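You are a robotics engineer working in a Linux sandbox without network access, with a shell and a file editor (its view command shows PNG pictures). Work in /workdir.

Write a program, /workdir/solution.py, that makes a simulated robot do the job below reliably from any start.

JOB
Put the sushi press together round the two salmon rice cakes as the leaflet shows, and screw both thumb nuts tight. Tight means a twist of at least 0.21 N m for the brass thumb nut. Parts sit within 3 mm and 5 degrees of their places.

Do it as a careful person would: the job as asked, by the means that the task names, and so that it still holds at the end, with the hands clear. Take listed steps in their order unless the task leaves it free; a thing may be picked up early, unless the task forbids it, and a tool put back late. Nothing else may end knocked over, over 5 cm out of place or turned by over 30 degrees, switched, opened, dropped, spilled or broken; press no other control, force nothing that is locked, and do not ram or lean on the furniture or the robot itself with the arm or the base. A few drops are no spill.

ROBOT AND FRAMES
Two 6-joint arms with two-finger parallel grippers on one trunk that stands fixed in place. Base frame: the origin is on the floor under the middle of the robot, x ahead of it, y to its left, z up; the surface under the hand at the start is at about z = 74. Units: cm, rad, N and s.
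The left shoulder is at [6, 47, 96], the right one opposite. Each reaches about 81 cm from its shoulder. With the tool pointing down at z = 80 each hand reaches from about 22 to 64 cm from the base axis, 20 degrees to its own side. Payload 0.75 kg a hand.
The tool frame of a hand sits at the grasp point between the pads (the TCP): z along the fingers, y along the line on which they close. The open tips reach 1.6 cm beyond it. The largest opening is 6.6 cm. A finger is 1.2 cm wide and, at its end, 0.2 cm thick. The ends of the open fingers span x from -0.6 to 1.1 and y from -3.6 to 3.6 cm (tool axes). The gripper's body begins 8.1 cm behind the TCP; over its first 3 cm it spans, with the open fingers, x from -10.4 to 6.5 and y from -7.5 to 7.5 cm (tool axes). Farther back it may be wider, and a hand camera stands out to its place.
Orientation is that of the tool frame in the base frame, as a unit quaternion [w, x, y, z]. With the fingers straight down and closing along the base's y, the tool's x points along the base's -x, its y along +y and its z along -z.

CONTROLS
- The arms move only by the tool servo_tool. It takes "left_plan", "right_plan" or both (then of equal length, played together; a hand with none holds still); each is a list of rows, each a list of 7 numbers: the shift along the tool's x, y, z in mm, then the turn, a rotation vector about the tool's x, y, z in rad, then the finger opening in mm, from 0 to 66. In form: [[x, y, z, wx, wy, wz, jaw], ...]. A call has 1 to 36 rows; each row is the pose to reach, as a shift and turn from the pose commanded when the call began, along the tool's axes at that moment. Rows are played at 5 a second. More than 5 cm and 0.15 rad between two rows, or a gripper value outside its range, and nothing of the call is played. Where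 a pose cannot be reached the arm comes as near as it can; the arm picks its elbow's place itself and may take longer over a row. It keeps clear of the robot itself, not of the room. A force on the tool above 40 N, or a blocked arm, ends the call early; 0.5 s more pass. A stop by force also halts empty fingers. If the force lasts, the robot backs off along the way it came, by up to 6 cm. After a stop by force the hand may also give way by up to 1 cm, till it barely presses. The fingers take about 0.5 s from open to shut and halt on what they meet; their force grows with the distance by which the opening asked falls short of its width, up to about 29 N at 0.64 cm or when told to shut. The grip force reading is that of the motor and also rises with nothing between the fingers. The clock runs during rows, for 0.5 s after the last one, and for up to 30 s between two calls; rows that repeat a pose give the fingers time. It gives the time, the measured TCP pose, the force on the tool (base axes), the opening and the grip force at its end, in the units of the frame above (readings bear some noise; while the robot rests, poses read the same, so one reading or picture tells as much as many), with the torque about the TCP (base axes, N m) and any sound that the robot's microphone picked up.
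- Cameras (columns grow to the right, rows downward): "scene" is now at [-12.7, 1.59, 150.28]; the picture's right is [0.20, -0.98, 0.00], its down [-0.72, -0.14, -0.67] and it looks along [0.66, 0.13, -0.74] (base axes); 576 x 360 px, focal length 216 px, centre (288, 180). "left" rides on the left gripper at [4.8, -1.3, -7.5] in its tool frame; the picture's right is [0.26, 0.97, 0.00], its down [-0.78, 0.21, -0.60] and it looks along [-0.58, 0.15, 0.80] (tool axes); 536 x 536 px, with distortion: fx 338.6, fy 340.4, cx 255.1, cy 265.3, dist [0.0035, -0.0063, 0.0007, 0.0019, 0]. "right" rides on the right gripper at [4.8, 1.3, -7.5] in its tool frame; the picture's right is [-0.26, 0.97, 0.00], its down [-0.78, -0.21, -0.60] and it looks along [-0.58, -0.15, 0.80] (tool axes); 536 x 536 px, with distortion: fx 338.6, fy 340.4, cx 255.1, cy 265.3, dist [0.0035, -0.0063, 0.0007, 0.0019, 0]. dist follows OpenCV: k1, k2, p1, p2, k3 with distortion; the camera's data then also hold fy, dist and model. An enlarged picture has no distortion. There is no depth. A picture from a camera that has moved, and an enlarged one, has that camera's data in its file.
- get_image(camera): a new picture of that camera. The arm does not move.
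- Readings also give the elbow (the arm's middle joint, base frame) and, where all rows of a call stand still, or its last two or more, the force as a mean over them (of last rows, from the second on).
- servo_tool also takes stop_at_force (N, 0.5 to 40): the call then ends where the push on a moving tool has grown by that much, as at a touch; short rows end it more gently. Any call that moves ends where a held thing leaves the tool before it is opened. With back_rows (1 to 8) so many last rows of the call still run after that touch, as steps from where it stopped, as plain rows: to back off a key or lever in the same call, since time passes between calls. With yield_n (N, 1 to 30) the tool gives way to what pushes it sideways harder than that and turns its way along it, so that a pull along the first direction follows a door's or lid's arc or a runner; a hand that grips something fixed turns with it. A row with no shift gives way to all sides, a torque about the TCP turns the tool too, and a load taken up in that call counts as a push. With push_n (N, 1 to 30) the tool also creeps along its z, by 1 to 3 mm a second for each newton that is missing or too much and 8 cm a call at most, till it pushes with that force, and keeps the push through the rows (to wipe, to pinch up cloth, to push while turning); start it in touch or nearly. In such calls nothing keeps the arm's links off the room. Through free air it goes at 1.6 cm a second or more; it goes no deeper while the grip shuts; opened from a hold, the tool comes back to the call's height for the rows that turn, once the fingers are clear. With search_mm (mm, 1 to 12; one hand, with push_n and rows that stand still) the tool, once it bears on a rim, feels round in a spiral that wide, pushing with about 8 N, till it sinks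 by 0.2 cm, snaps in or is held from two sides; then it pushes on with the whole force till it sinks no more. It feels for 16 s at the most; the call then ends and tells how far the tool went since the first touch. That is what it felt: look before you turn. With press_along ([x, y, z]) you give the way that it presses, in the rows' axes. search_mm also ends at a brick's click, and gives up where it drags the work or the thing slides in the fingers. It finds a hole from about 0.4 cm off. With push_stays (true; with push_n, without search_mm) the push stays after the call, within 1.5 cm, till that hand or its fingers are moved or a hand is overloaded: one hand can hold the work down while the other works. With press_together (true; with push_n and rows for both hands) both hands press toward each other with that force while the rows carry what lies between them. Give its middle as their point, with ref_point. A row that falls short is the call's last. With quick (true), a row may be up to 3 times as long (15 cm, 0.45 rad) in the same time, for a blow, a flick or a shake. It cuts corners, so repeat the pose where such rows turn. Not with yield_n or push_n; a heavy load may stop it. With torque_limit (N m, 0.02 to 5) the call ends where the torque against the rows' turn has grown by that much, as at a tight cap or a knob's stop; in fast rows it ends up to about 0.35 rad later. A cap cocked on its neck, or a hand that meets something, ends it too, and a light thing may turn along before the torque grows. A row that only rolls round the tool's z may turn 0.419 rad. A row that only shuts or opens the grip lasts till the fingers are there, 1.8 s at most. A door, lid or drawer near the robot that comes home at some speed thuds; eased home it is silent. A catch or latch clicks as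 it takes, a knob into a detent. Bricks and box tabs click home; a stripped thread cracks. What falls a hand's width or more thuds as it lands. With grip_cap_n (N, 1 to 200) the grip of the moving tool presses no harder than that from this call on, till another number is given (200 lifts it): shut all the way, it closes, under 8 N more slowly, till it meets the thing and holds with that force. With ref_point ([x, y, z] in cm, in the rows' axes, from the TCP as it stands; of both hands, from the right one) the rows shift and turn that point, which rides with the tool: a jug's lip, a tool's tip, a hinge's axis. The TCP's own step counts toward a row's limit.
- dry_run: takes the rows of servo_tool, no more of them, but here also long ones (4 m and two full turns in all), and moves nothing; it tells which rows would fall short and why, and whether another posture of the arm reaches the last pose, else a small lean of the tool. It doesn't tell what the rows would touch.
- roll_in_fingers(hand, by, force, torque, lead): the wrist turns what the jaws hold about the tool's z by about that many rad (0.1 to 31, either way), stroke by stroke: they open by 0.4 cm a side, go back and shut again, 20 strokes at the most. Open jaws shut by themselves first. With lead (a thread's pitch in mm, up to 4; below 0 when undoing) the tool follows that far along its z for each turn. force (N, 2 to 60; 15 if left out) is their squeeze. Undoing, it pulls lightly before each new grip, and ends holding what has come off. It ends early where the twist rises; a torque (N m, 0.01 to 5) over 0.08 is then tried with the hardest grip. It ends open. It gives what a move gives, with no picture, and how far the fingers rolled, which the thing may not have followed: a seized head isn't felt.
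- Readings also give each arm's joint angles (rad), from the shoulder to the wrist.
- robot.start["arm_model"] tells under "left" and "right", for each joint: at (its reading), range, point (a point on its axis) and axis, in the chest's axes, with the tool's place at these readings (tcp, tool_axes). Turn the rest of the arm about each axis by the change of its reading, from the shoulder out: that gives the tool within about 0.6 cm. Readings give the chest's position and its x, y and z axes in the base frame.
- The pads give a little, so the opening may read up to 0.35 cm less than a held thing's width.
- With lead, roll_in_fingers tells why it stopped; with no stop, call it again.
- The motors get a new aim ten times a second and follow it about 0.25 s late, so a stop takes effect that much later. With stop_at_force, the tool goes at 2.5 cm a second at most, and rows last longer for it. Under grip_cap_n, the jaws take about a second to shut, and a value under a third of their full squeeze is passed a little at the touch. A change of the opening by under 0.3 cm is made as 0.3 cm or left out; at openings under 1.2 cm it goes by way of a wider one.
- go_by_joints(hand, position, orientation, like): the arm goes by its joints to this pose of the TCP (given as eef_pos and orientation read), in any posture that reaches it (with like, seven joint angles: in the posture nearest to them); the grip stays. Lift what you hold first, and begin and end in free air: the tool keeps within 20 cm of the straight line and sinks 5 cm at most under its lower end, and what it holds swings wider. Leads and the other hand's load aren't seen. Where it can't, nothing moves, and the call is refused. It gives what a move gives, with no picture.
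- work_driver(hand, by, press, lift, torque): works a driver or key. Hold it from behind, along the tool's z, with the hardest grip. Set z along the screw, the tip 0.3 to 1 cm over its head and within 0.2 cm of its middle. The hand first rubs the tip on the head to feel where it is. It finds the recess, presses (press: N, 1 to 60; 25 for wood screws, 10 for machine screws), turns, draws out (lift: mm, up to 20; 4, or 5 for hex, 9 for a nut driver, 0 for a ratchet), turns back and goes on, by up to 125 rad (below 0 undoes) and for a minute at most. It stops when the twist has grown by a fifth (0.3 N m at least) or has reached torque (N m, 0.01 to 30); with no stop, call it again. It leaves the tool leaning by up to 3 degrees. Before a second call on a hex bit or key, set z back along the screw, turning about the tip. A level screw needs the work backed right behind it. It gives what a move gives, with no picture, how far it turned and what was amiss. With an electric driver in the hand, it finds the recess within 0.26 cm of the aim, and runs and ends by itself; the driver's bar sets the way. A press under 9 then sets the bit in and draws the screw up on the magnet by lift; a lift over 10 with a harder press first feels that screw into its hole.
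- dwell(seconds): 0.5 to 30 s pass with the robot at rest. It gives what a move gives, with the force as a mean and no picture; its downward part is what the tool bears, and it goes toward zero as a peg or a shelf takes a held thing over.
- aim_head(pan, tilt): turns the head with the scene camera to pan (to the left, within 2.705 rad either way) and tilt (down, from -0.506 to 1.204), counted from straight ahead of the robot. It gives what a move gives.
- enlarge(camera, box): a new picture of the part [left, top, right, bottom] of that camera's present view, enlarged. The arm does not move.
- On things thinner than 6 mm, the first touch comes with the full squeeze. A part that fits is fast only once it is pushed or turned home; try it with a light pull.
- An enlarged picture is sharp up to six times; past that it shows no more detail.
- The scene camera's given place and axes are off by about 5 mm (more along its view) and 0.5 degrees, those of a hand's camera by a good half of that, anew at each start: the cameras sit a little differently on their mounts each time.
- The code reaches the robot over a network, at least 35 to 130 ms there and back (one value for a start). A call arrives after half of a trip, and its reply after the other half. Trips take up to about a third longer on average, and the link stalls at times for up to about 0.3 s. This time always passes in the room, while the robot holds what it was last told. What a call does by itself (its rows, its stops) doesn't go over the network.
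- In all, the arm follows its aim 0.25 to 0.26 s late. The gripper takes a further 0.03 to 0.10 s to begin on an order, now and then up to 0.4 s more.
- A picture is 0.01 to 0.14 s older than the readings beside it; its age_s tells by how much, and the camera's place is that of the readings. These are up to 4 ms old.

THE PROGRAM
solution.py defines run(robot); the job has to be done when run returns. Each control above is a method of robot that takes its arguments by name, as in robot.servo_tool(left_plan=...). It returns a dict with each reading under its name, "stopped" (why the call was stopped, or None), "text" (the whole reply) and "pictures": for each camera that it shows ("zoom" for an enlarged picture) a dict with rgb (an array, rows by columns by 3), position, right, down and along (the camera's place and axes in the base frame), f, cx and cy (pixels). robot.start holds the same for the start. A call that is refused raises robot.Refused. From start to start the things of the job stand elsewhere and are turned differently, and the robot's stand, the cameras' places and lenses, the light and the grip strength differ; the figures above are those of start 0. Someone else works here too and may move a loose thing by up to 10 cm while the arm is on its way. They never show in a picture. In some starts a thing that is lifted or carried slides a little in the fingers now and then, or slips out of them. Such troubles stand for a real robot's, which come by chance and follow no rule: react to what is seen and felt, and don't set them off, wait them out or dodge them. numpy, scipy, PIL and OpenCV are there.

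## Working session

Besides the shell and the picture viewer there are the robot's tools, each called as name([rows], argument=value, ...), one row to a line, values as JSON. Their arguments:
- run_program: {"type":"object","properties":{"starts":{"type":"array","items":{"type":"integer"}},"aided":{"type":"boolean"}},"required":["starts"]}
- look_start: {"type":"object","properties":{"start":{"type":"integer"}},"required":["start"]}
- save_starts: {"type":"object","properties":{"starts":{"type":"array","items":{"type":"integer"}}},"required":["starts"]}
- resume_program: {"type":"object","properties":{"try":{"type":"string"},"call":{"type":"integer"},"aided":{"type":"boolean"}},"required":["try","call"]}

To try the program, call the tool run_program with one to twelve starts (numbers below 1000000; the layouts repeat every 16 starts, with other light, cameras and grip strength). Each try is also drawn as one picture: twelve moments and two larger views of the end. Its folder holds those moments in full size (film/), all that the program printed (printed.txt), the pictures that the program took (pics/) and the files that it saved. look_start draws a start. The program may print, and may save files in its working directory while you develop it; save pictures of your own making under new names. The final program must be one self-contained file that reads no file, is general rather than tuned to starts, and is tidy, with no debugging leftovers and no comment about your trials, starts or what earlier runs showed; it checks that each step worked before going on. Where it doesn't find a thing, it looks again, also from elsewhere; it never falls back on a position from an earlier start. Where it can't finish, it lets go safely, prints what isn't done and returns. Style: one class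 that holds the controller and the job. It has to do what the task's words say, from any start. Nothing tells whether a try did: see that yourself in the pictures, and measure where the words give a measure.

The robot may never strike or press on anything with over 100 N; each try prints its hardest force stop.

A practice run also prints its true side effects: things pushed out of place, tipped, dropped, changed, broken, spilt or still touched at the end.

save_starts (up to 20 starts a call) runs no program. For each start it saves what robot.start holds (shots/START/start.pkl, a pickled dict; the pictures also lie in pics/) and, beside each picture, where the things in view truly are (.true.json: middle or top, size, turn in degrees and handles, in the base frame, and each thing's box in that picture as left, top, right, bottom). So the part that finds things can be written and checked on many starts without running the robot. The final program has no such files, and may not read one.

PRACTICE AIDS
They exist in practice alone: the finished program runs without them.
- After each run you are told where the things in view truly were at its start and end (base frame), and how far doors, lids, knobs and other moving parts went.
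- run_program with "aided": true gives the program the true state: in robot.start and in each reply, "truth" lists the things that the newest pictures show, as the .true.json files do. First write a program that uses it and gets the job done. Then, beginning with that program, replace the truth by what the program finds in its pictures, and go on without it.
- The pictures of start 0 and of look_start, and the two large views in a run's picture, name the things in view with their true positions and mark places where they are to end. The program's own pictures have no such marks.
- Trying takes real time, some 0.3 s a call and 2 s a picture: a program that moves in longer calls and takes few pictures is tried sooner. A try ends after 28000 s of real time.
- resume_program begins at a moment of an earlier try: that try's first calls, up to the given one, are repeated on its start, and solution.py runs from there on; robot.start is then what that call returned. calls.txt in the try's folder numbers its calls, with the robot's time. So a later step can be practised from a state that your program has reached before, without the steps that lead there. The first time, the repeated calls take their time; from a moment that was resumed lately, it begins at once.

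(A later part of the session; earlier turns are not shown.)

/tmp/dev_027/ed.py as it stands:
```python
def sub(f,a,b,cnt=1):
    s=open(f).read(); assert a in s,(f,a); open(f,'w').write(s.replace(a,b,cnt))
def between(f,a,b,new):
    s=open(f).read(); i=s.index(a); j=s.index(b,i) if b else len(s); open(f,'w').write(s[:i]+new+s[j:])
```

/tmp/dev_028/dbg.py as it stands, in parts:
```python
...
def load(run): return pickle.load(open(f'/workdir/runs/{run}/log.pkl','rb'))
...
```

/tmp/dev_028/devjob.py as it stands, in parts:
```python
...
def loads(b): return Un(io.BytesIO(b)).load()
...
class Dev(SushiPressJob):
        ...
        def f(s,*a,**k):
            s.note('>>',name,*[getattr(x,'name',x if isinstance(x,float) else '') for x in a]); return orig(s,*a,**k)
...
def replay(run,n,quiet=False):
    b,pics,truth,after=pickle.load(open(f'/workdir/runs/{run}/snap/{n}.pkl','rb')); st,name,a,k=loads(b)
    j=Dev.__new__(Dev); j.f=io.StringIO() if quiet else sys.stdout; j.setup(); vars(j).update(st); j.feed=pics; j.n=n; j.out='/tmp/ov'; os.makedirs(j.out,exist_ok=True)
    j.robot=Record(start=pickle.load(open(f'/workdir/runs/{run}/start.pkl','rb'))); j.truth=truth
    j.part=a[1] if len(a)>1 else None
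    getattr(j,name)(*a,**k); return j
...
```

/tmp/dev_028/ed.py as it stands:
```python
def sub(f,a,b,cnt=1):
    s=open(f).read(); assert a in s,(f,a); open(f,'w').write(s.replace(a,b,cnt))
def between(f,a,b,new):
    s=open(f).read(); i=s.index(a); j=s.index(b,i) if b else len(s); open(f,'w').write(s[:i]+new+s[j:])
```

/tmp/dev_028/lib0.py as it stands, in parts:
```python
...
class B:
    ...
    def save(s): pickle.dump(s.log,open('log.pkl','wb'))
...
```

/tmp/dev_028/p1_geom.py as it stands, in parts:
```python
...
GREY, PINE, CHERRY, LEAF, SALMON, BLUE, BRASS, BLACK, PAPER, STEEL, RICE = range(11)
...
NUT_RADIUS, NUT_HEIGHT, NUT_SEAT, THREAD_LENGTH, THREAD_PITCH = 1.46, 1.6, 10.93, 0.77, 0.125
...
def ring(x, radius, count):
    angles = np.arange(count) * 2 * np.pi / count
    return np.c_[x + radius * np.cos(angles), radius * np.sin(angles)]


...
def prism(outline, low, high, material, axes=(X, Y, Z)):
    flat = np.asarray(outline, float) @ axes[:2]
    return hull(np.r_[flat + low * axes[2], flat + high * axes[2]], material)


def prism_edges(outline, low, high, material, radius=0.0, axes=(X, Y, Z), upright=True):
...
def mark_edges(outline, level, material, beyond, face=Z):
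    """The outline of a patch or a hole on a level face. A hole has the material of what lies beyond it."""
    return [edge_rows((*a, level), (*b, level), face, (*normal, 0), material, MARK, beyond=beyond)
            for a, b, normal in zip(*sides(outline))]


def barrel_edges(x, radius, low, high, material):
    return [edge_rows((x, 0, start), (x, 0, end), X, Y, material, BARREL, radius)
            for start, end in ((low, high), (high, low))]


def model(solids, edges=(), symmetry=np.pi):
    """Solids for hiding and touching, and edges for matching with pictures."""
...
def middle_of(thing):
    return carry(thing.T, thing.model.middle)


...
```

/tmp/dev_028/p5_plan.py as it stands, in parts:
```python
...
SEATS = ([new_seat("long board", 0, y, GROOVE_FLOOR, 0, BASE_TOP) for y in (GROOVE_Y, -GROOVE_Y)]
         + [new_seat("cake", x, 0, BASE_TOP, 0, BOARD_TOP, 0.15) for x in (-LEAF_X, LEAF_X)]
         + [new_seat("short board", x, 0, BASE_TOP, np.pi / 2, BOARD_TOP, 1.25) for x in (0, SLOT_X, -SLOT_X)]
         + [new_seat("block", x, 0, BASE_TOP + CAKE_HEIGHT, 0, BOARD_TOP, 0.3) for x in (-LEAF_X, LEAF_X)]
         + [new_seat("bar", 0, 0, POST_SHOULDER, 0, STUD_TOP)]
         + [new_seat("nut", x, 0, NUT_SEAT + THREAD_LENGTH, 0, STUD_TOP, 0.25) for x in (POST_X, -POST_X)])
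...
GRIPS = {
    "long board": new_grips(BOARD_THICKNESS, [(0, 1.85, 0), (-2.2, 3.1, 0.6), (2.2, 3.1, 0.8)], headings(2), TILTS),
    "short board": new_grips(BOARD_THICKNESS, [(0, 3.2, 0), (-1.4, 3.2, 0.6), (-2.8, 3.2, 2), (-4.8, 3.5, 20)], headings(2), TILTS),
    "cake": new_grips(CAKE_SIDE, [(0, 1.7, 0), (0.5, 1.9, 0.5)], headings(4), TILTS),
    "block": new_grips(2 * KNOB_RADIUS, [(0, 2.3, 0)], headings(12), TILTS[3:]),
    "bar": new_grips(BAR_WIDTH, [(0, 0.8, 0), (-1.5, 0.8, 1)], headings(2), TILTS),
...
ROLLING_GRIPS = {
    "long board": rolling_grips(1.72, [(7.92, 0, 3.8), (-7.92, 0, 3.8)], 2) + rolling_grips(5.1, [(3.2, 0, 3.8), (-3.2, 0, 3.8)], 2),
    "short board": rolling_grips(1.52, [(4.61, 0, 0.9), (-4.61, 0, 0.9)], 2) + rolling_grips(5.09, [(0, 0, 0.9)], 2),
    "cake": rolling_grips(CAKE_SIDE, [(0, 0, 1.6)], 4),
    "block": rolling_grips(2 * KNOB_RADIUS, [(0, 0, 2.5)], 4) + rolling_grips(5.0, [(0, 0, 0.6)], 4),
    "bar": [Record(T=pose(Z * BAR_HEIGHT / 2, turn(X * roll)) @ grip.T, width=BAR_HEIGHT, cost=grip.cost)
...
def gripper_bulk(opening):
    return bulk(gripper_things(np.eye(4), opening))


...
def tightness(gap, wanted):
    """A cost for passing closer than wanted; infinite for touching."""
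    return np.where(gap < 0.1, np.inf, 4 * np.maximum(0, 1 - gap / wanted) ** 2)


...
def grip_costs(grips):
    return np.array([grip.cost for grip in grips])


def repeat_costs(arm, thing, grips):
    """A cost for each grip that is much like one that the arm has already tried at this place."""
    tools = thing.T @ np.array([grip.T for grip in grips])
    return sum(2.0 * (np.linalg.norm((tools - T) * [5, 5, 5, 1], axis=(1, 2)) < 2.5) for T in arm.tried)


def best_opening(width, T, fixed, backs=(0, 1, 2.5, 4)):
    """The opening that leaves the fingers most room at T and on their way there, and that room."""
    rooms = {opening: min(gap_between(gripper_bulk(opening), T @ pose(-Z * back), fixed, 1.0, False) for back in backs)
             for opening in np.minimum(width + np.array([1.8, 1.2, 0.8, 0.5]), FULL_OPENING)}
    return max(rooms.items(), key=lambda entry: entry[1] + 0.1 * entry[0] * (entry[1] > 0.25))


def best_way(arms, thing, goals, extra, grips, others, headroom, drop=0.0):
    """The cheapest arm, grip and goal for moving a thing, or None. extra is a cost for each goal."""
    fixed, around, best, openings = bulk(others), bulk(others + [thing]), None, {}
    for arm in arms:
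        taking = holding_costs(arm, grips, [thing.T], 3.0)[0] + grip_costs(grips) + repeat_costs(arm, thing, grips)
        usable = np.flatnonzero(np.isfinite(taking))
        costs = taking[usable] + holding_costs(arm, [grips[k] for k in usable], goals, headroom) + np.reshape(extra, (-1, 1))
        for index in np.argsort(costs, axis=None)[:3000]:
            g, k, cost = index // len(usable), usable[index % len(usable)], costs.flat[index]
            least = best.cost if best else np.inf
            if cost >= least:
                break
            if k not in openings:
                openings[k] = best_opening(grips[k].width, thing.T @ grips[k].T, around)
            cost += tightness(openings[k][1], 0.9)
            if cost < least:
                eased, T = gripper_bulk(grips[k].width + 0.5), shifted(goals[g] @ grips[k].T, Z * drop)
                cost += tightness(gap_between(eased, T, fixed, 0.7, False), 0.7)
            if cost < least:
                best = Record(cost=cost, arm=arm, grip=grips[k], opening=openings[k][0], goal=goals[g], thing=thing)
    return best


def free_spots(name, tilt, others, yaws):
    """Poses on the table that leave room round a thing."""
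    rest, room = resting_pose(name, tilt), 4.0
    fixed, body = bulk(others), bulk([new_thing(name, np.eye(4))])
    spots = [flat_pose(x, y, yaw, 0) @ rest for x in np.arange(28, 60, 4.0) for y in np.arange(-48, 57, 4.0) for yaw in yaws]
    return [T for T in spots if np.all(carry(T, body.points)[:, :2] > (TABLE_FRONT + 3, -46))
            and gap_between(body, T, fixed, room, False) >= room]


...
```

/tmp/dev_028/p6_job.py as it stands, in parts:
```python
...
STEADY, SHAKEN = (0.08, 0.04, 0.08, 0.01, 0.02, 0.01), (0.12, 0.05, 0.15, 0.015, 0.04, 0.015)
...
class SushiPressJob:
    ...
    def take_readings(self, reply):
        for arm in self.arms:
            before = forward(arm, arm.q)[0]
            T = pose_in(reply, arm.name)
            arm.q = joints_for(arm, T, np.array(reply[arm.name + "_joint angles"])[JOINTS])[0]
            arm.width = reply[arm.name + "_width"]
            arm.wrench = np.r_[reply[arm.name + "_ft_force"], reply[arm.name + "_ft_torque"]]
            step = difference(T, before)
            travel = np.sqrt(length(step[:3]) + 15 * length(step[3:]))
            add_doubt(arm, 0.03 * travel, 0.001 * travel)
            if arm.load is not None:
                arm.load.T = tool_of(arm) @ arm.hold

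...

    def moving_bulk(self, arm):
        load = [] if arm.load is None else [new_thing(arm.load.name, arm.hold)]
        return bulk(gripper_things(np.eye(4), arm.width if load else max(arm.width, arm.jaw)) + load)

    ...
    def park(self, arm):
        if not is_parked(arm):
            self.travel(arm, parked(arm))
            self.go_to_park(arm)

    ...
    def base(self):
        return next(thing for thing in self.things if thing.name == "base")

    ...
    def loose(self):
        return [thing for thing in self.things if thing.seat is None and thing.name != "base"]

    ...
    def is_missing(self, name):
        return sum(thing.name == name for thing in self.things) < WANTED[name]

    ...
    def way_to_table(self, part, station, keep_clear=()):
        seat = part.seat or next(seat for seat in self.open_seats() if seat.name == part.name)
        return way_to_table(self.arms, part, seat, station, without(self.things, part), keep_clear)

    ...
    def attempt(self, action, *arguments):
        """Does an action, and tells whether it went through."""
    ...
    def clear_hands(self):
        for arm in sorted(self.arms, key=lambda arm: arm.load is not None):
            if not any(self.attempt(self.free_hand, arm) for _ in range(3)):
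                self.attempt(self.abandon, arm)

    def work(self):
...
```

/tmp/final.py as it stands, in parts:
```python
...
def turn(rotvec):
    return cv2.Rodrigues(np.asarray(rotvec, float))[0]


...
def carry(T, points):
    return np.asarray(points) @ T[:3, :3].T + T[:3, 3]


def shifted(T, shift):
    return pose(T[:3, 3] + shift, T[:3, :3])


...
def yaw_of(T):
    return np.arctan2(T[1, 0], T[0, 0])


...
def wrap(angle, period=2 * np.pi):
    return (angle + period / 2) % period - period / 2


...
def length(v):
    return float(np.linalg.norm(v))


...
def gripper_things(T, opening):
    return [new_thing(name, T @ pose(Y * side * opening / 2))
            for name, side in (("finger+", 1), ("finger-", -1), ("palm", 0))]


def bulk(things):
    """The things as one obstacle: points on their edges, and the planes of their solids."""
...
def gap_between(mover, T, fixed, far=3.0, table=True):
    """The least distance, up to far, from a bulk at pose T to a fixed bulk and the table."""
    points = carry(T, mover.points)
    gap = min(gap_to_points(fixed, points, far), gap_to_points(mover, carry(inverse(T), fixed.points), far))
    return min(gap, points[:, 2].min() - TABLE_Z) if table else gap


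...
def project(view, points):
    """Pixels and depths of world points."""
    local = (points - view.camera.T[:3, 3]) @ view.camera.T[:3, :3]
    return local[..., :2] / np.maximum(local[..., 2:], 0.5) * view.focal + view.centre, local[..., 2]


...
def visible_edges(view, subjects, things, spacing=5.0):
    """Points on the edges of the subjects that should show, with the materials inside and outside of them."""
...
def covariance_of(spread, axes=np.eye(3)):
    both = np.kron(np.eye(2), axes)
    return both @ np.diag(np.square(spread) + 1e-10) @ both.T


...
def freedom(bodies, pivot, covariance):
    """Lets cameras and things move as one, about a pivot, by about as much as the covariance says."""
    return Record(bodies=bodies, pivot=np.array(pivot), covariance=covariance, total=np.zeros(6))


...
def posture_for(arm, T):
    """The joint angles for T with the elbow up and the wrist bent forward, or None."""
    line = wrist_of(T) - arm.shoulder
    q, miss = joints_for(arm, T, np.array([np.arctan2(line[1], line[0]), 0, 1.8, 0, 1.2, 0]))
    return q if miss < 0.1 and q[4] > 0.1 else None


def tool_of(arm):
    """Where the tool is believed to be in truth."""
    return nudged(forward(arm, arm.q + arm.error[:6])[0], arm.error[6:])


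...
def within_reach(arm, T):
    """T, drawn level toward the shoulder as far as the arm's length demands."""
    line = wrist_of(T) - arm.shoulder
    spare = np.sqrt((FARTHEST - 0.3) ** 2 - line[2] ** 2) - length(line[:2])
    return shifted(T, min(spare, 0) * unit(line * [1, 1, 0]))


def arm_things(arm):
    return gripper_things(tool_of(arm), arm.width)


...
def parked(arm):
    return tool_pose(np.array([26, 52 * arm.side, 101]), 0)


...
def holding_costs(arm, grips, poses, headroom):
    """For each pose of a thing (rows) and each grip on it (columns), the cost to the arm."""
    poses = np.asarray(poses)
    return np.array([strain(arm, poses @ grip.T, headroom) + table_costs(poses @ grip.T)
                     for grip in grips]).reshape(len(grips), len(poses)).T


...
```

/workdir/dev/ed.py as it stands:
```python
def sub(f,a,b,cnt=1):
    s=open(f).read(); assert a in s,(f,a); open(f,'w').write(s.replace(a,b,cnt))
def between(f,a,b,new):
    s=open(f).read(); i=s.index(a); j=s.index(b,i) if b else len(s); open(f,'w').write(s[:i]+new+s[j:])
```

```bash
cd /workdir/dev; python3 mont.py 2 0.7 ../runs/028_start15/ov/0238_look.jpg ../runs/028_start15/ov/0240_look.jpg ../runs/028_start15/ov/0241_look.jpg ../runs/028_start15/ov/0253_look.jpg; python3 - <<'E'
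import pickle
for n in (238,240,253):
    tr=pickle.load(open(f'/workdir/runs/028_start15/snap/{n}.pkl','rb'))[2]
    print(n,[(t['name'][:8],t['centre'],t['yaw'],t['tilt']) for t in tr if 'cake' in t['name'] or 'platter' in t['name']])
E
cat mont.py; ls ../runs/028_start15/pics | sed -n 1,5p;  ls ../runs/028_start15/pics | wc -l
```

```text
238 [('salmon r', [45.6, -19.9, 76.4], -86.0, 0), ('salmon r', [32.2, -3.0, 78.0], -90.0, 0), ('blue obl', [45.6, -23.9, 74.4], -90.0, 0)]
240 [('salmon r', [46.2, -25.2, 76.4], -81.0, 0), ('salmon r', [32.2, -3.0, 78.0], -90.0, 0), ('blue obl', [45.6, -23.9, 74.4], -90.0, 0)]
253 [('salmon r', [46.2, -25.2, 76.4], -81.0, 0), ('salmon r', [32.2, -3.0, 78.0], -90.0, 0), ('blue obl', [45.6, -23.9, 74.4], -90.0, 0)]
import sys,glob
from PIL import Image, ImageDraw
def mont(fs,out='/tmp/m.png',cols=3,scale=1.0):
    ims=[Image.open(f).convert('RGB') if isinstance(f,str) else Image.fromarray(f) for f in fs]
    if scale!=1: ims=[i.resize((int(i.width*scale),int(i.height*scale)),Image.LANCZOS) for i in ims]
    w=max(i.width for i in ims); h=max(i.height for i in ims)
    W=Image.new('RGB',(w*min(cols,len(ims)),h*((len(ims)+cols-1)//cols)))
    for k,i in enumerate(ims):
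        if isinstance(fs[k],str): ImageDraw.Draw(i).text((3,3),fs[k].split('/')[-1],fill=(255,255,0))
        W.paste(i,((k%cols)*w,(k//cols)*h))
    W.save(out)
if __name__=='__main__':
    mont(sys.argv[3:],cols=int(sys.argv[1]),scale=float(sys.argv[2]))
000_left.json
000_left.png
000_right.json
000_right.png
000_scene.json
778
```

View /tmp/m.png

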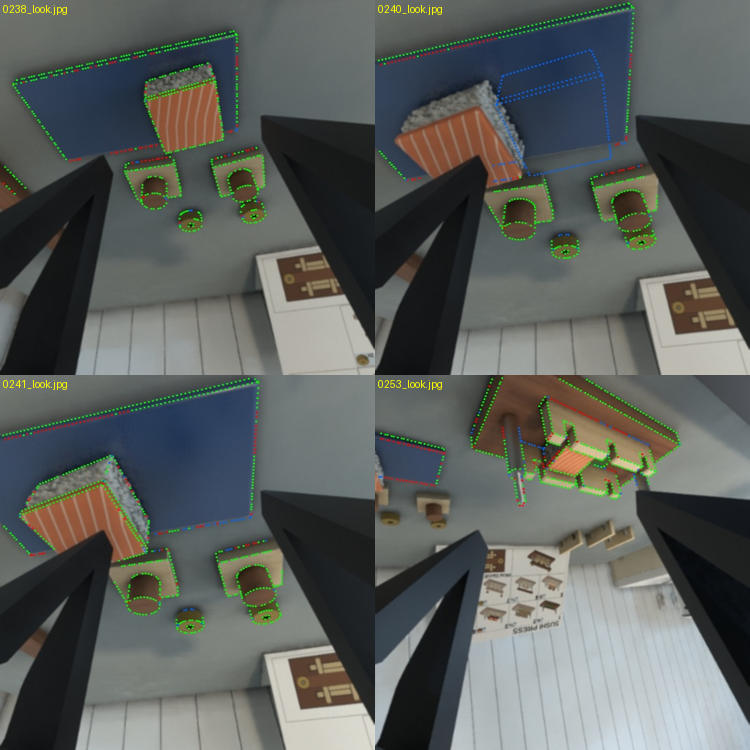

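```bash
cd /workdir/dev; cat > t_final.py <<'E'
"""true offsets of the parts from their seats, last time each was listed together with the base:  t_final.py 028"""
import sys,glob,pickle,numpy as np
from p5_plan import *
NAMES={'sushi press base':'base','long slotted board':'long board','short slotted board':'short board','salmon rice cake':'cake','pressing block':'block','clamp bar':'bar','brass thumb nut':'nut'}
np.set_printoptions(linewidth=200,precision=2,suppress=True)
for d in sorted(glob.glob(f'/workdir/runs/{sys.argv[1]}*')):
    hist={}
    for n in sorted(int(f.split('/')[-1][:-4]) for f in glob.glob(d+'/snap/[0-9]*.pkl')):
        tr=pickle.load(open(f'{d}/snap/{n}.pkl','rb'))[2]
        b=[t for t in tr or [] if t['name']=='sushi press base']
        if not b: continue
        b=b[0]; yb=np.radians(b['yaw'])
        for t in tr:
            nm=NAMES.get(t['name'])
            if nm in (None,'base'): continue
            p=turn(-Z*yb)@(np.array(t['centre'])-b['centre'])+[0,0,6.3]
            for i,s in enumerate(SEATS):
                if s.name!=nm: continue
                home=carry(s.local,MODELS[nm].middle)-Z*THREAD_LENGTH*(nm=='nut')
                if length((p-home)[:2])<1 and abs((p-home)[2])<0.35:
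                    sym=MODELS[nm].symmetry
                    hist.setdefault(i,[]).append(np.r_[p-home,np.degrees(wrap(np.radians(t['yaw'])-yb-yaw_of(s.local),sym)) if sym else 0,t['tilt']])
    out=[]
    for i,s in enumerate(SEATS):
        if i in hist:
            v=np.median(hist[i][-5:],axis=0); out.append(f'{s.name[:2]} {length(v[:2])*10:.1f}/{v[2]*10:.0f}/{abs(v[3]):.0f}/{v[4]:.0f}')
    print(d.split('_')[-1],' '.join(out))
E
OMP_NUM_THREADS=1 python3 t_final.py 028
```

```text
start0 lo 0.4/1/0/0 lo 0.1/1/0/0 ca 1.6/1/0/0 ca 0.4/1/0/0 sh 0.0/1/0/0 sh 0.1/1/0/0 sh 0.2/1/0/0 bl 1.8/1/0/0 bl 1.1/1/0/0 ba 1.0/0/0/180 nu 0.1/1/0/0 nu 1.0/-0/0/0
start1 lo 0.4/1/0/0 lo 0.4/1/0/0 ca 1.3/1/0/0 ca 0.4/1/0/0 sh 0.0/1/0/0 sh 0.2/1/0/0 sh 1.1/1/0/0 bl 1.1/1/0/0 bl 0.4/1/0/0 ba 1.0/0/0/0 nu 0.4/1/0/0 nu 0.4/-0/0/0
start10 lo 0.0/1/0/0 lo 0.0/1/0/0 ca 0.0/1/1/0 ca 0.0/1/0/0 sh 0.0/1/0/0 sh 0.1/1/0/0 sh 0.1/1/0/0 bl 1.0/1/0/0 bl 1.0/1/0/0 ba 1.4/0/0/0 nu 1.0/1/0/0 nu 0.1/-0/0/0
start11 lo 0.0/1/0/0 lo 0.0/1/0/0 ca 0.0/1/0/0 ca 0.0/1/0/0 sh 0.0/1/0/0 sh 0.1/1/0/0 sh 0.1/1/0/0 bl 0.0/1/0/0 bl 1.4/1/0/0 ba 1.0/0/0/0 nu 0.1/1/0/0 nu 0.1/-0/0/0
start12 lo 0.4/1/0/0 lo 0.9/1/0/0 ca 1.0/1/0/0 ca 0.6/1/0/0 sh 1.0/1/0/0 sh 0.2/1/0/0 sh 1.2/1/0/0 bl 1.7/1/0/0 bl 0.6/1/0/0 ba 1.4/0/0/0 nu 0.6/1/0/0 nu 0.6/-0/0/0
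start13 lo 0.1/1/0/0 lo 0.1/1/0/0 ca 0.1/1/1/0 ca 0.1/1/0/0 sh 0.0/1/0/0 sh 0.8/1/0/0 sh 0.2/1/0/0 bl 1.0/1/0/0 bl 0.9/1/0/0 ba 1.0/0/0/0 nu 0.1/1/0/0 nu 0.9/-0/0/0
start14 lo 1.0/1/0/0 lo 0.4/1/0/0 ca 0.6/1/0/0 ca 0.4/1/0/0 sh 1.0/1/0/0 sh 0.9/1/0/0 sh 0.2/1/1/0 bl 0.4/1/0/0 bl 0.4/1/0/0 ba 1.0/0/0/0 nu 0.1/1/0/0 nu 0.1/-0/0/0
start15 lo 0.1/1/0/0 lo 0.1/1/0/0 ca 1.3/1/0/0 ca 1.1/1/0/0 sh 0.0/1/0/0 sh 0.2/1/0/0 sh 0.2/1/1/0 bl 1.3/1/1/0 bl 0.1/1/1/0 ba 1.0/0/0/0 nu 0.9/1/0/0 nu 0.9/-0/0/0
start2 lo 0.4/1/0/0 lo 0.4/1/0/0 ca 0.6/1/0/0 ca 1.1/1/0/0 sh 0.0/1/1/0 sh 0.1/1/1/0 sh 0.1/1/0/0 bl 0.4/1/0/0 bl 0.4/1/0/0 ba 1.0/0/0/0 nu 0.1/1/0/0 nu 0.1/-0/0/0
start3 lo 1.0/1/0/0 lo 1.0/1/0/0 ca 1.4/1/1/0 ca 1.4/1/0/0 sh 1.0/1/0/0 sh 1.0/1/0/0 sh 1.0/1/0/0 bl 1.4/1/0/0 bl 1.4/1/0/0 ba 1.0/0/0/0 nu 0.1/1/0/0 nu 1.0/-0/0/0
start4 lo 0.4/1/0/0 lo 0.6/1/0/0 ca 2.1/1/0/0 ca 1.1/1/0/0 sh 0.0/1/0/0 sh 0.9/1/0/0 sh 0.2/1/0/0 bl 1.1/1/0/0 bl 0.4/1/0/0 ba 1.0/0/0/0 nu 0.5/1/0/0 nu 0.1/-0/0/0
start8 lo 0.4/1/0/0 lo 1.0/1/0/0 ca 0.4/1/0/0 ca 0.4/1/0/0 sh 1.0/1/0/0 sh 1.1/1/0/0 sh 1.2/1/0/0 bl 1.0/1/1/0 bl 1.1/1/0/0 ba 1.0/0/0/0 nu 1.2/-0/0/0
```

```bash
cd /workdir/dev; cat > /tmp/a.py <<'E'
from devjob import *
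import glob
r='028_start3'
ns=sorted(int(f.split('/')[-1][:-4]) for f in glob.glob(f'/workdir/runs/{r}/snap/[0-9]*.pkl'))
n=max(k for k in ns if k<847); print(n)
st=loads(pickle.load(open(f'/workdir/runs/{r}/snap/{n}.pkl','rb'))[3])
L,R=st['arms']
for a in (L,R): print(a.name,tool_of(a),a.q)
steps=pickle.load(open(f'/workdir/runs/{r}/steps.pkl','rb'))
R.q=[s for s in steps if s[1]=='right' and s[0]<=847][-1][6]; R.width=4.4
print(tool_of(R))
fixed=bulk(st['things']+arm_things(R)); mover=bulk(gripper_things(np.eye(4),6.6))
print('gap now',gap_between(mover,tool_of(L),fixed,5))
print('posture',posture_for(L,tool_of(L)), posture_for(L,parked(L)))
for lev in (101,103,105):
    up=within_reach(L,shifted(tool_of(L),Z*max(0,lev-tool_of(L)[2,3]))); print(lev,up[:3,3],posture_for(L,up), gap_between(mover,up,fixed,5))
E
OMP_NUM_THREADS=1 PYTHONPATH=. python3 /tmp/a.py
```

```text
Traceback (most recent call last):
  File "/tmp/a.py", line 1, in <module>
    from devjob import *
  File "/workdir/dev/devjob.py", line 4, in <module>
    import p6_job, p3_find, dbg
  File "/workdir/dev/p6_job.py", line 1, in <module>
    from p5_plan import *  # DEV
    ^^^^^^^^^^^^^^^^^^^^^
  File "/workdir/dev/p5_plan.py", line 1, in <module>
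    from p4_arm import *  # DEV
    ^^^^^^^^^^^^^^^^^^^^
  File "/workdir/dev/p4_arm.py", line 1, in <module>
    from p3_find import *  # DEV
    ^^^^^^^^^^^^^^^^^^^^^
  File "/workdir/dev/p3_find.py", line 1, in <module>
    from p2_see import *  # DEV
    ^^^^^^^^^^^^^^^^^^^^
  File "/workdir/dev/p2_see.py", line 1, in <module>
    from p1_geom import *  # DEV
    ^^^^^^^^^^^^^^^^^^^^^
  File "/workdir/dev/p1_geom.py", line 11, in <module>
    import cv2
ModuleNotFoundError: No module named 'cv2'
```

```bash
cd /workdir/dev; cat > py <<'E'
#!/bin/bash
OMP_NUM_THREADS=1 PYTHONPATH=/workdir/dev:$PYTHONPATH exec python3 "$@"
E
chmod +x py; ./py /tmp/a.py; python3 mont.py 1 1.0 $(ls ../runs/028_start3/ov/08[23]*look.jpg | tail -1)
```

```text
819
left [[-0.13 -0.99  0.   32.28]
 [-0.99  0.13 -0.   13.29]
 [ 0.   -0.   -1.   87.01]
 [ 0.    0.    0.    1.  ]] [0.88 0.38 1.69 0.01 1.14 2.35]
right [[  0.2   -0.96  -0.17  37.92]
 [ -0.75  -0.26   0.61  -3.55]
 [ -0.63   0.    -0.77 102.57]
 [  0.     0.     0.     1.  ]] [ 0.74  0.39  1.31  0.65  1.15 -1.24]
[[  0.21  -0.96  -0.17  37.69]
 [ -0.75  -0.27   0.61  -3.73]
 [ -0.63   0.    -0.78 102.74]
 [  0.     0.     0.     1.  ]]
gap now 1.4031326114162357
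posture [ 0.91  0.38  1.71 -0.    1.05  2.35] [-0.24 -0.49  2.16 -0.    1.47 -0.24]
101 [ 32.28  13.29 101.  ] [ 0.91  0.24  1.43 -0.    1.47  2.35] 5
103 [ 32.28  13.29 103.  ] [ 0.91  0.23  1.37 -0.    1.54  2.35] 5
105 [ 32.28  13.29 105.  ] [ 0.91  0.23  1.3  -0.    1.61  2.35] 5ls: cannot access '../runs/028_start3/ov/08[23]*look.jpg': No such file or directory
Traceback (most recent call last):
  File "/workdir/dev/mont.py", line 13, in <module>
    mont(sys.argv[3:],cols=int(sys.argv[1]),scale=float(sys.argv[2]))
    ~~~~^^^^^^^^^^^^^^^^^^^^^^^^^^^^^^^^^^^^^^^^^^^^^^^^^^^^^^^^^^^^^
  File "/workdir/dev/mont.py", line 6, in mont
    w=max(i.width for i in ims); h=max(i.height for i in ims)
ValueError: max() iterable argument is empty
```

```bash
cd /workdir/dev; python3 - <<'E'
from ed import *
sub('p6_job.py','''        for arm in self.arms:
            self.park(arm)
        if self.is_missing("base"):''','''        for arm in self.outermost_first():
            self.park(arm)
        if self.is_missing("base"):''')
sub('p6_job.py','''    def moving_bulk(self, arm):''','''    def outermost_first(self):
        """The arms in the order in which they can leave: an empty hand before a full one, a high one before a low one."""
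        return sorted(self.arms, key=lambda arm: (arm.load is not None, -tool_of(arm)[2, 3]))

    def moving_bulk(self, arm):''')
sub('p6_job.py','''        for arm in sorted(self.arms, key=lambda arm: arm.load is not None):
            if not any(self.attempt(self.free_hand, arm) for _ in range(3)):
                self.attempt(self.abandon, arm)
''','''        busy = self.outermost_first()
        for action in (self.free_hand, self.free_hand, self.free_hand, self.abandon):
            busy = [arm for arm in busy if not self.attempt(action, arm)]
''')
E
cat > /tmp/a.py <<'E'
from devjob import *
import glob
r='028_start8'
j=replay(r,1024,True)
nut=[t for t in j.loose() if t.name=='nut'][0]; print(nut.T, [(t['centre'],t['yaw'],t['tilt']) for t in j.truth if 'nut' in t['name']])
for a in j.arms:
    G=GRIPS['nut']+ROLLING_GRIPS['nut']
    c=holding_costs(a,G,[nut.T],3.0)[0]; print(a.name,np.isfinite(c).sum(), np.sort(c)[:5])
    ok=np.flatnonzero(np.isfinite(c))
    tools=np.array([nut.T@G[k].T for k in ok]).reshape(-1,4,4)
    if len(ok): print(np.c_[tools[:,:3,2],tools[:,:3,1],c[ok]][np.argsort(c[ok])][::8][:12])
print(j.way_to_table(nut,j.base.T))
for t in j.things: print(t.name,t.T[:3,3])
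E
./py /tmp/a.py
```

```text
[[ -0.86  -0.    -0.51  48.34]
 [ -0.51   0.     0.86 -20.65]
 [  0.     1.    -0.    75.46]
 [  0.     0.     0.     1.  ]] [([48.7, -20.1, 75.4], -151.0, 90), ([44.4, 12.8, 85.7], 28.0, 0)]
left 0 [inf inf inf inf inf]
right 62 [0.17 0.18 0.18 0.19 0.19]
[[ 0.29 -0.48 -0.83 -0.86 -0.51  0.    0.17]
 [ 0.49 -0.43 -0.76 -0.83 -0.5  -0.26  0.21]
 [ 0.1  -0.17 -0.98 -0.86 -0.51  0.    0.37]
 [ 0.   -0.   -1.   -0.86 -0.51  0.    0.66]
 [ 0.66 -0.33 -0.68 -0.74 -0.45 -0.5   1.04]
 [-0.2   0.33 -0.92 -0.86 -0.51  0.    1.69]
 [-0.33  0.54 -0.77 -0.86 -0.51  0.    2.67]
 [ 0.43 -0.71 -0.56  0.86  0.51 -0.    3.54]]
None
leaflet [80.76  5.33 74.  ]
base [45.88  1.97 74.  ]
bar [45.88  1.97 83.2 ]
cake [46.51 -1.17 76.35]
cake [45.25  5.11 76.35]
platter [ 33.79 -10.93  74.  ]
block [45.25  5.11 79.55]
long board [42.75  1.33 75.75]
long board [49.02  2.6  75.75]
short board [47.14 -4.31 76.35]
short board [45.88  1.97 76.35]
short board [44.62  8.25 76.35]
nut [43.68 12.96 85.01]
block [46.51 -1.17 79.55]
nut [ 48.34 -20.65  75.46]
```

```bash
cd /workdir/dev; python3 - <<'E'
from ed import *
between('p5_plan.py','    fixed, around, best, openings =','def free_spots','''    fixed, around, best = bulk(others), bulk(others + [thing]), Record(cost=np.inf)
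    for arm in arms:
        taking = holding_costs(arm, grips, [thing.T], 3.0)[0] + grip_costs(grips) + repeat_costs(arm, thing, grips)
        usable = [grip for grip, cost in zip(grips, taking) if cost < np.inf]
        table = taking[taking < np.inf] + holding_costs(arm, usable, goals, headroom) + np.reshape(extra, (-1, 1))
        for grip, costs in sorted(zip(usable, table.T), key=lambda entry: entry[1].min()):
            if costs.min() >= best.cost:
                break
            opening, room = best_opening(grip.width, thing.T @ grip.T, around)
            for g in np.argsort(costs)[:20]:
                cost, T = costs[g] + tightness(room, 0.9), shifted(goals[g] @ grip.T, Z * drop)
                if cost >= best.cost:
                    break
                cost += tightness(gap_between(gripper_bulk(grip.width + 0.5), T, fixed, 0.7, False), 0.7)
                if cost < best.cost:
                    best = Record(cost=cost, arm=arm, grip=grip, opening=opening, goal=goals[g], thing=thing)
    return best if best.cost < np.inf else None


''')
E
./py /tmp/a.py | grep -A3 "^namespace\|^None" | cut -c1-200; python3 - <<'E'
from PIL import Image
ims=[Image.open(f'/workdir/runs/028_start8/ov/{n}_look.jpg') for n in ('0978','0999','1002','1003')]
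print([i.size for i in ims])
W=Image.new('RGB',(1608,536*2))
W.paste(ims[0],(0,0))
for k,i in enumerate(ims[1:]): W.paste(i,(536*k,536))
W.save('/tmp/m.png')
E
```

```text
namespace(cost=np.float64(10.586789887234962), arm=namespace(name='right', side=-1, at=array([ 0.71,  0.14,  1.4 , -0.  ,  1.62,  0.71]), limits=array([[-3.05,  3.05],
       [-1.82,  1.22],
       [ 0.03,  3.11],
       [-3.05,  3.05],
[(1112, 536), (536, 536), (536, 536), (536, 536)]
```

View /tmp/m.png

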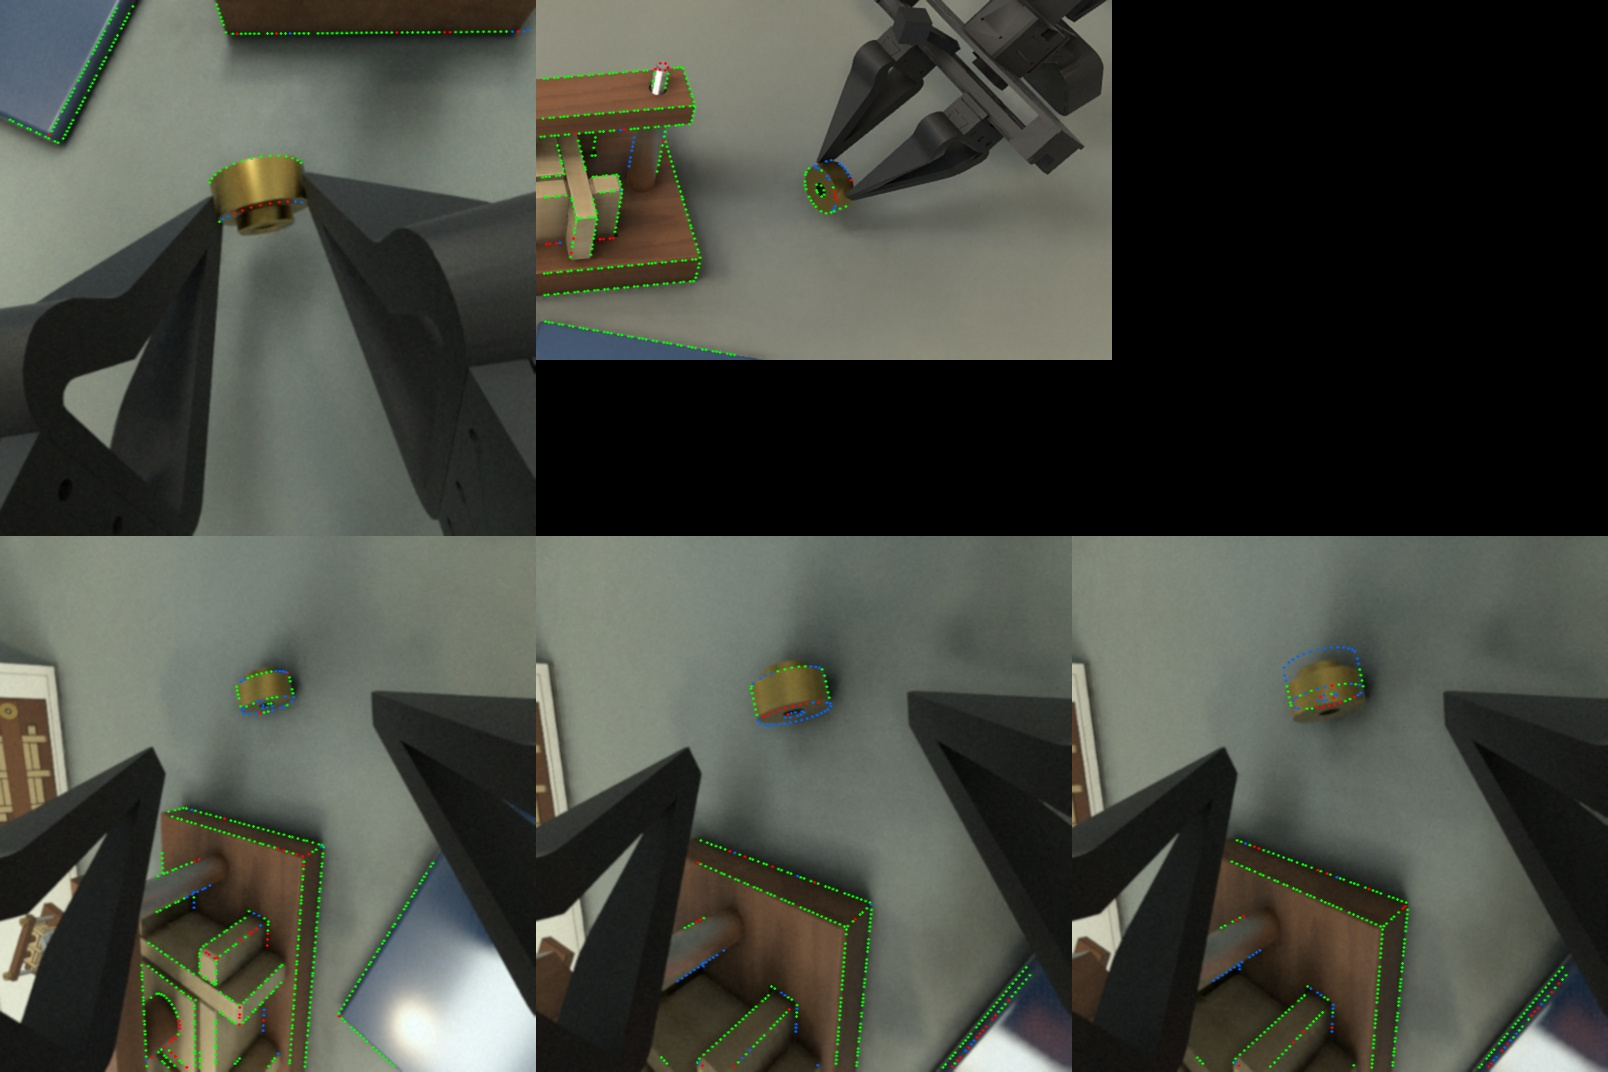

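```bash
cd /workdir/dev; cat > /tmp/a.py <<'E'
from devjob import *
import p1_geom
def nm(r,boss):
    return model([prism(ring(0, NUT_RADIUS, 12), boss, NUT_HEIGHT, BRASS), prism(ring(0, r, 8), 0, boss, BRASS)],
                 prism_edges(ring(0, NUT_RADIUS, 36), boss, NUT_HEIGHT, BRASS, upright=False)
                 + prism_edges(ring(0, r, 20), 0, boss, BRASS, upright=False)[::2]
                 + barrel_edges(0, NUT_RADIUS, boss, NUT_HEIGHT, BRASS) + barrel_edges(0, r, 0, boss, BRASS)
                 + mark_edges(ring(0, 0.4, 16), NUT_HEIGHT, BRASS, BRASS) + mark_edges(ring(0, 0.4, 16), 0, BRASS, BRASS, -Z), 0.0)
j=replay('028_start8',978,True)
views,m,fr=j.last_fit; nut=j.part; T0=nut.T
ev=j.things+arm_things(j.arms[1])
tiles=[]
for r,b in ((0.7,0.3),(0.8,0.3),(0.8,0.4),(0.8,0.5),(0.9,0.4),(0.7,0.5)):
    nut.model=nm(r,b); nut.T=T0
    m=fit(views,[nut],ev,[freedom([nut],middle_of(nut),covariance_of(SHAKEN))])
    e=visible_edges(views[0],[nut],ev,1.0); c=project(views[0],middle_of(nut))[0].astype(int)
    im=cv2.resize(np.uint8(np.clip(views[0].rgb*1.3,0,255))[c[1]-60:c[1]+60,c[0]-60:c[0]+60],None,fx=4,fy=4,interpolation=cv2.INTER_CUBIC)
    for p in e.pixel: cv2.circle(im,tuple(np.rint((p-c+60+0.5)*4).astype(int).tolist()),1,(0,255,0),-1)
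    cv2.putText(im,f'{r} {b} {nut.support:.2f}',(5,20),0,0.7,(255,255,0),2); tiles.append(im)
cv2.imwrite('/tmp/m.png',np.vstack([np.hstack(tiles[:3]),np.hstack(tiles[3:])])[...,::-1])
E
./py /tmp/a.py
```

```text
(no output)
```

View /tmp/m.png

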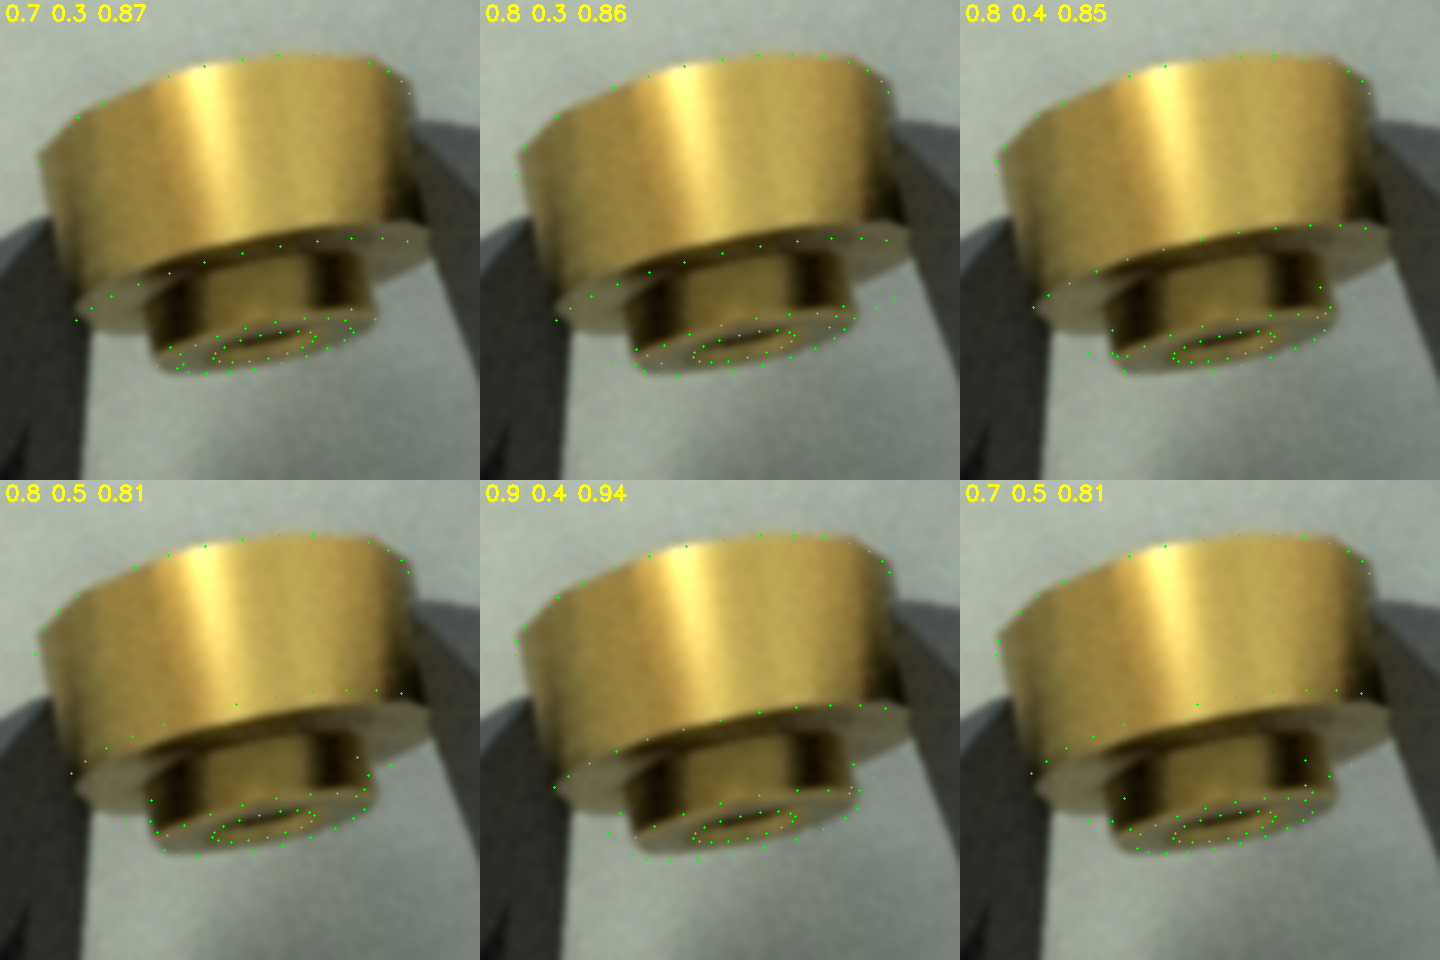

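```bash
cd /workdir/dev; cat > /tmp/a.py <<'E'
from devjob import *
import glob,t_acc
def nm(r,boss):
    return model([prism(ring(0, NUT_RADIUS, 12), boss, NUT_HEIGHT, BRASS), prism(ring(0, r, 8), 0, boss, BRASS)],
                 prism_edges(ring(0, NUT_RADIUS, 36), boss, NUT_HEIGHT, BRASS, upright=False)
                 + prism_edges(ring(0, r, 20), 0, boss, BRASS, upright=False)[::2]
                 + barrel_edges(0, NUT_RADIUS, boss, NUT_HEIGHT, BRASS) + barrel_edges(0, r, 0, boss, BRASS)
                 + mark_edges(ring(0, 0.4, 16), NUT_HEIGHT, BRASS, BRASS) + mark_edges(ring(0, 0.4, 16), 0, BRASS, BRASS, -Z), 0.0)
old=copy.copy(vars(MODELS['nut']))
Dev.overlay=lambda s,t:None
for tag,m in (('old',old),('.85 .4',vars(nm(.85,.4))),('.85 .35',vars(nm(.85,.35)))):
  vars(MODELS['nut']).update(m); out={}
  for r in sys.argv[1:]:
    for n in sorted(int(f.split('/')[-1][:-4]) for f in glob.glob(f'/workdir/runs/{r}/snap/[0-9]*.pkl')):
        if n<640: continue
        st,name,a,k=loads(pickle.load(open(f'/workdir/runs/{r}/snap/{n}.pkl','rb'))[0])
        if name!='look' or len(a)<2 or a[1].name!='nut': continue
        j=replay(r,n,True); e=t_acc.rel(j,j.part)
        if e is not None: out.setdefault('stud' if j.part.seat else 'held',[]).append(np.r_[e[:3],e[4],j.part.support])
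  for k,v in out.items(): v=np.array(v); print(tag,k,len(v),'mean',v.mean(0).round(3).tolist(),'sd',v.std(0).round(3).tolist(),'minsup',v[:,4].min().round(2))
E
(./py /tmp/a.py 028_start2 028_start4 > /tmp/o1 & ./py /tmp/a.py 028_start11 028_start14 > /tmp/o2; wait); cat /tmp/o1 /tmp/o2
```

```text
Traceback (most recent call last):
  File "/tmp/a.py", line 17, in <module>
    if name!='look' or len(a)<2 or a[1].name!='nut': continue
                                   ^^^^^^^^^
AttributeError: 'NoneType' object has no attribute 'name'
Traceback (most recent call last):
  File "/tmp/a.py", line 17, in <module>
    if name!='look' or len(a)<2 or a[1].name!='nut': continue
                                   ^^^^^^^^^
AttributeError: 'NoneType' object has no attribute 'name'
```

```bash
cd /workdir/dev; sed -i "s/len(a)<2 or a\[1\].name!='nut'/len(a)<2 or a[1] is None or a[1].name!='nut'/" /tmp/a.py; (./py /tmp/a.py 028_start2 028_start4 > /tmp/o1 & ./py /tmp/a.py 028_start11 028_start14 > /tmp/o2; wait); cat /tmp/o1 /tmp/o2
```

```text
old held 30 mean [0.063, -0.048, -0.004, -0.063, 0.858] sd [0.059, 0.063, 0.089, 0.835, 0.108] minsup 0.63
old stud 39 mean [0.081, -0.023, 0.072, 0.648, 0.689] sd [0.047, 0.029, 0.037, 0.211, 0.077] minsup 0.55
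.85 .4 held 30 mean [0.048, -0.05, -0.007, -0.034, 0.864] sd [0.059, 0.062, 0.077, 0.847, 0.094] minsup 0.63
.85 .4 stud 39 mean [0.078, -0.023, 0.055, 0.653, 0.728] sd [0.046, 0.031, 0.046, 0.208, 0.063] minsup 0.63
.85 .35 held 30 mean [0.062, -0.049, -0.005, -0.068, 0.879] sd [0.061, 0.063, 0.083, 0.827, 0.098] minsup 0.66
.85 .35 stud 39 mean [0.078, -0.022, 0.064, 0.646, 0.731] sd [0.046, 0.029, 0.04, 0.211, 0.067] minsup 0.63
old held 29 mean [0.041, -0.028, -0.002, 0.038, 0.886] sd [0.092, 0.104, 0.093, 1.003, 0.105] minsup 0.53
old stud 40 mean [0.079, -0.033, 0.054, 0.643, 0.711] sd [0.063, 0.032, 0.036, 0.307, 0.061] minsup 0.59
.85 .4 held 29 mean [0.023, -0.024, 0.001, 0.082, 0.866] sd [0.092, 0.101, 0.084, 1.004, 0.093] minsup 0.61
.85 .4 stud 40 mean [0.076, -0.033, 0.039, 0.648, 0.735] sd [0.062, 0.033, 0.041, 0.306, 0.06] minsup 0.61
.85 .35 held 29 mean [0.039, -0.029, -0.006, 0.112, 0.886] sd [0.092, 0.104, 0.09, 1.148, 0.102] minsup 0.58
.85 .35 stud 40 mean [0.076, -0.033, 0.049, 0.641, 0.741] sd [0.062, 0.032, 0.037, 0.306, 0.062] minsup 0.61
```

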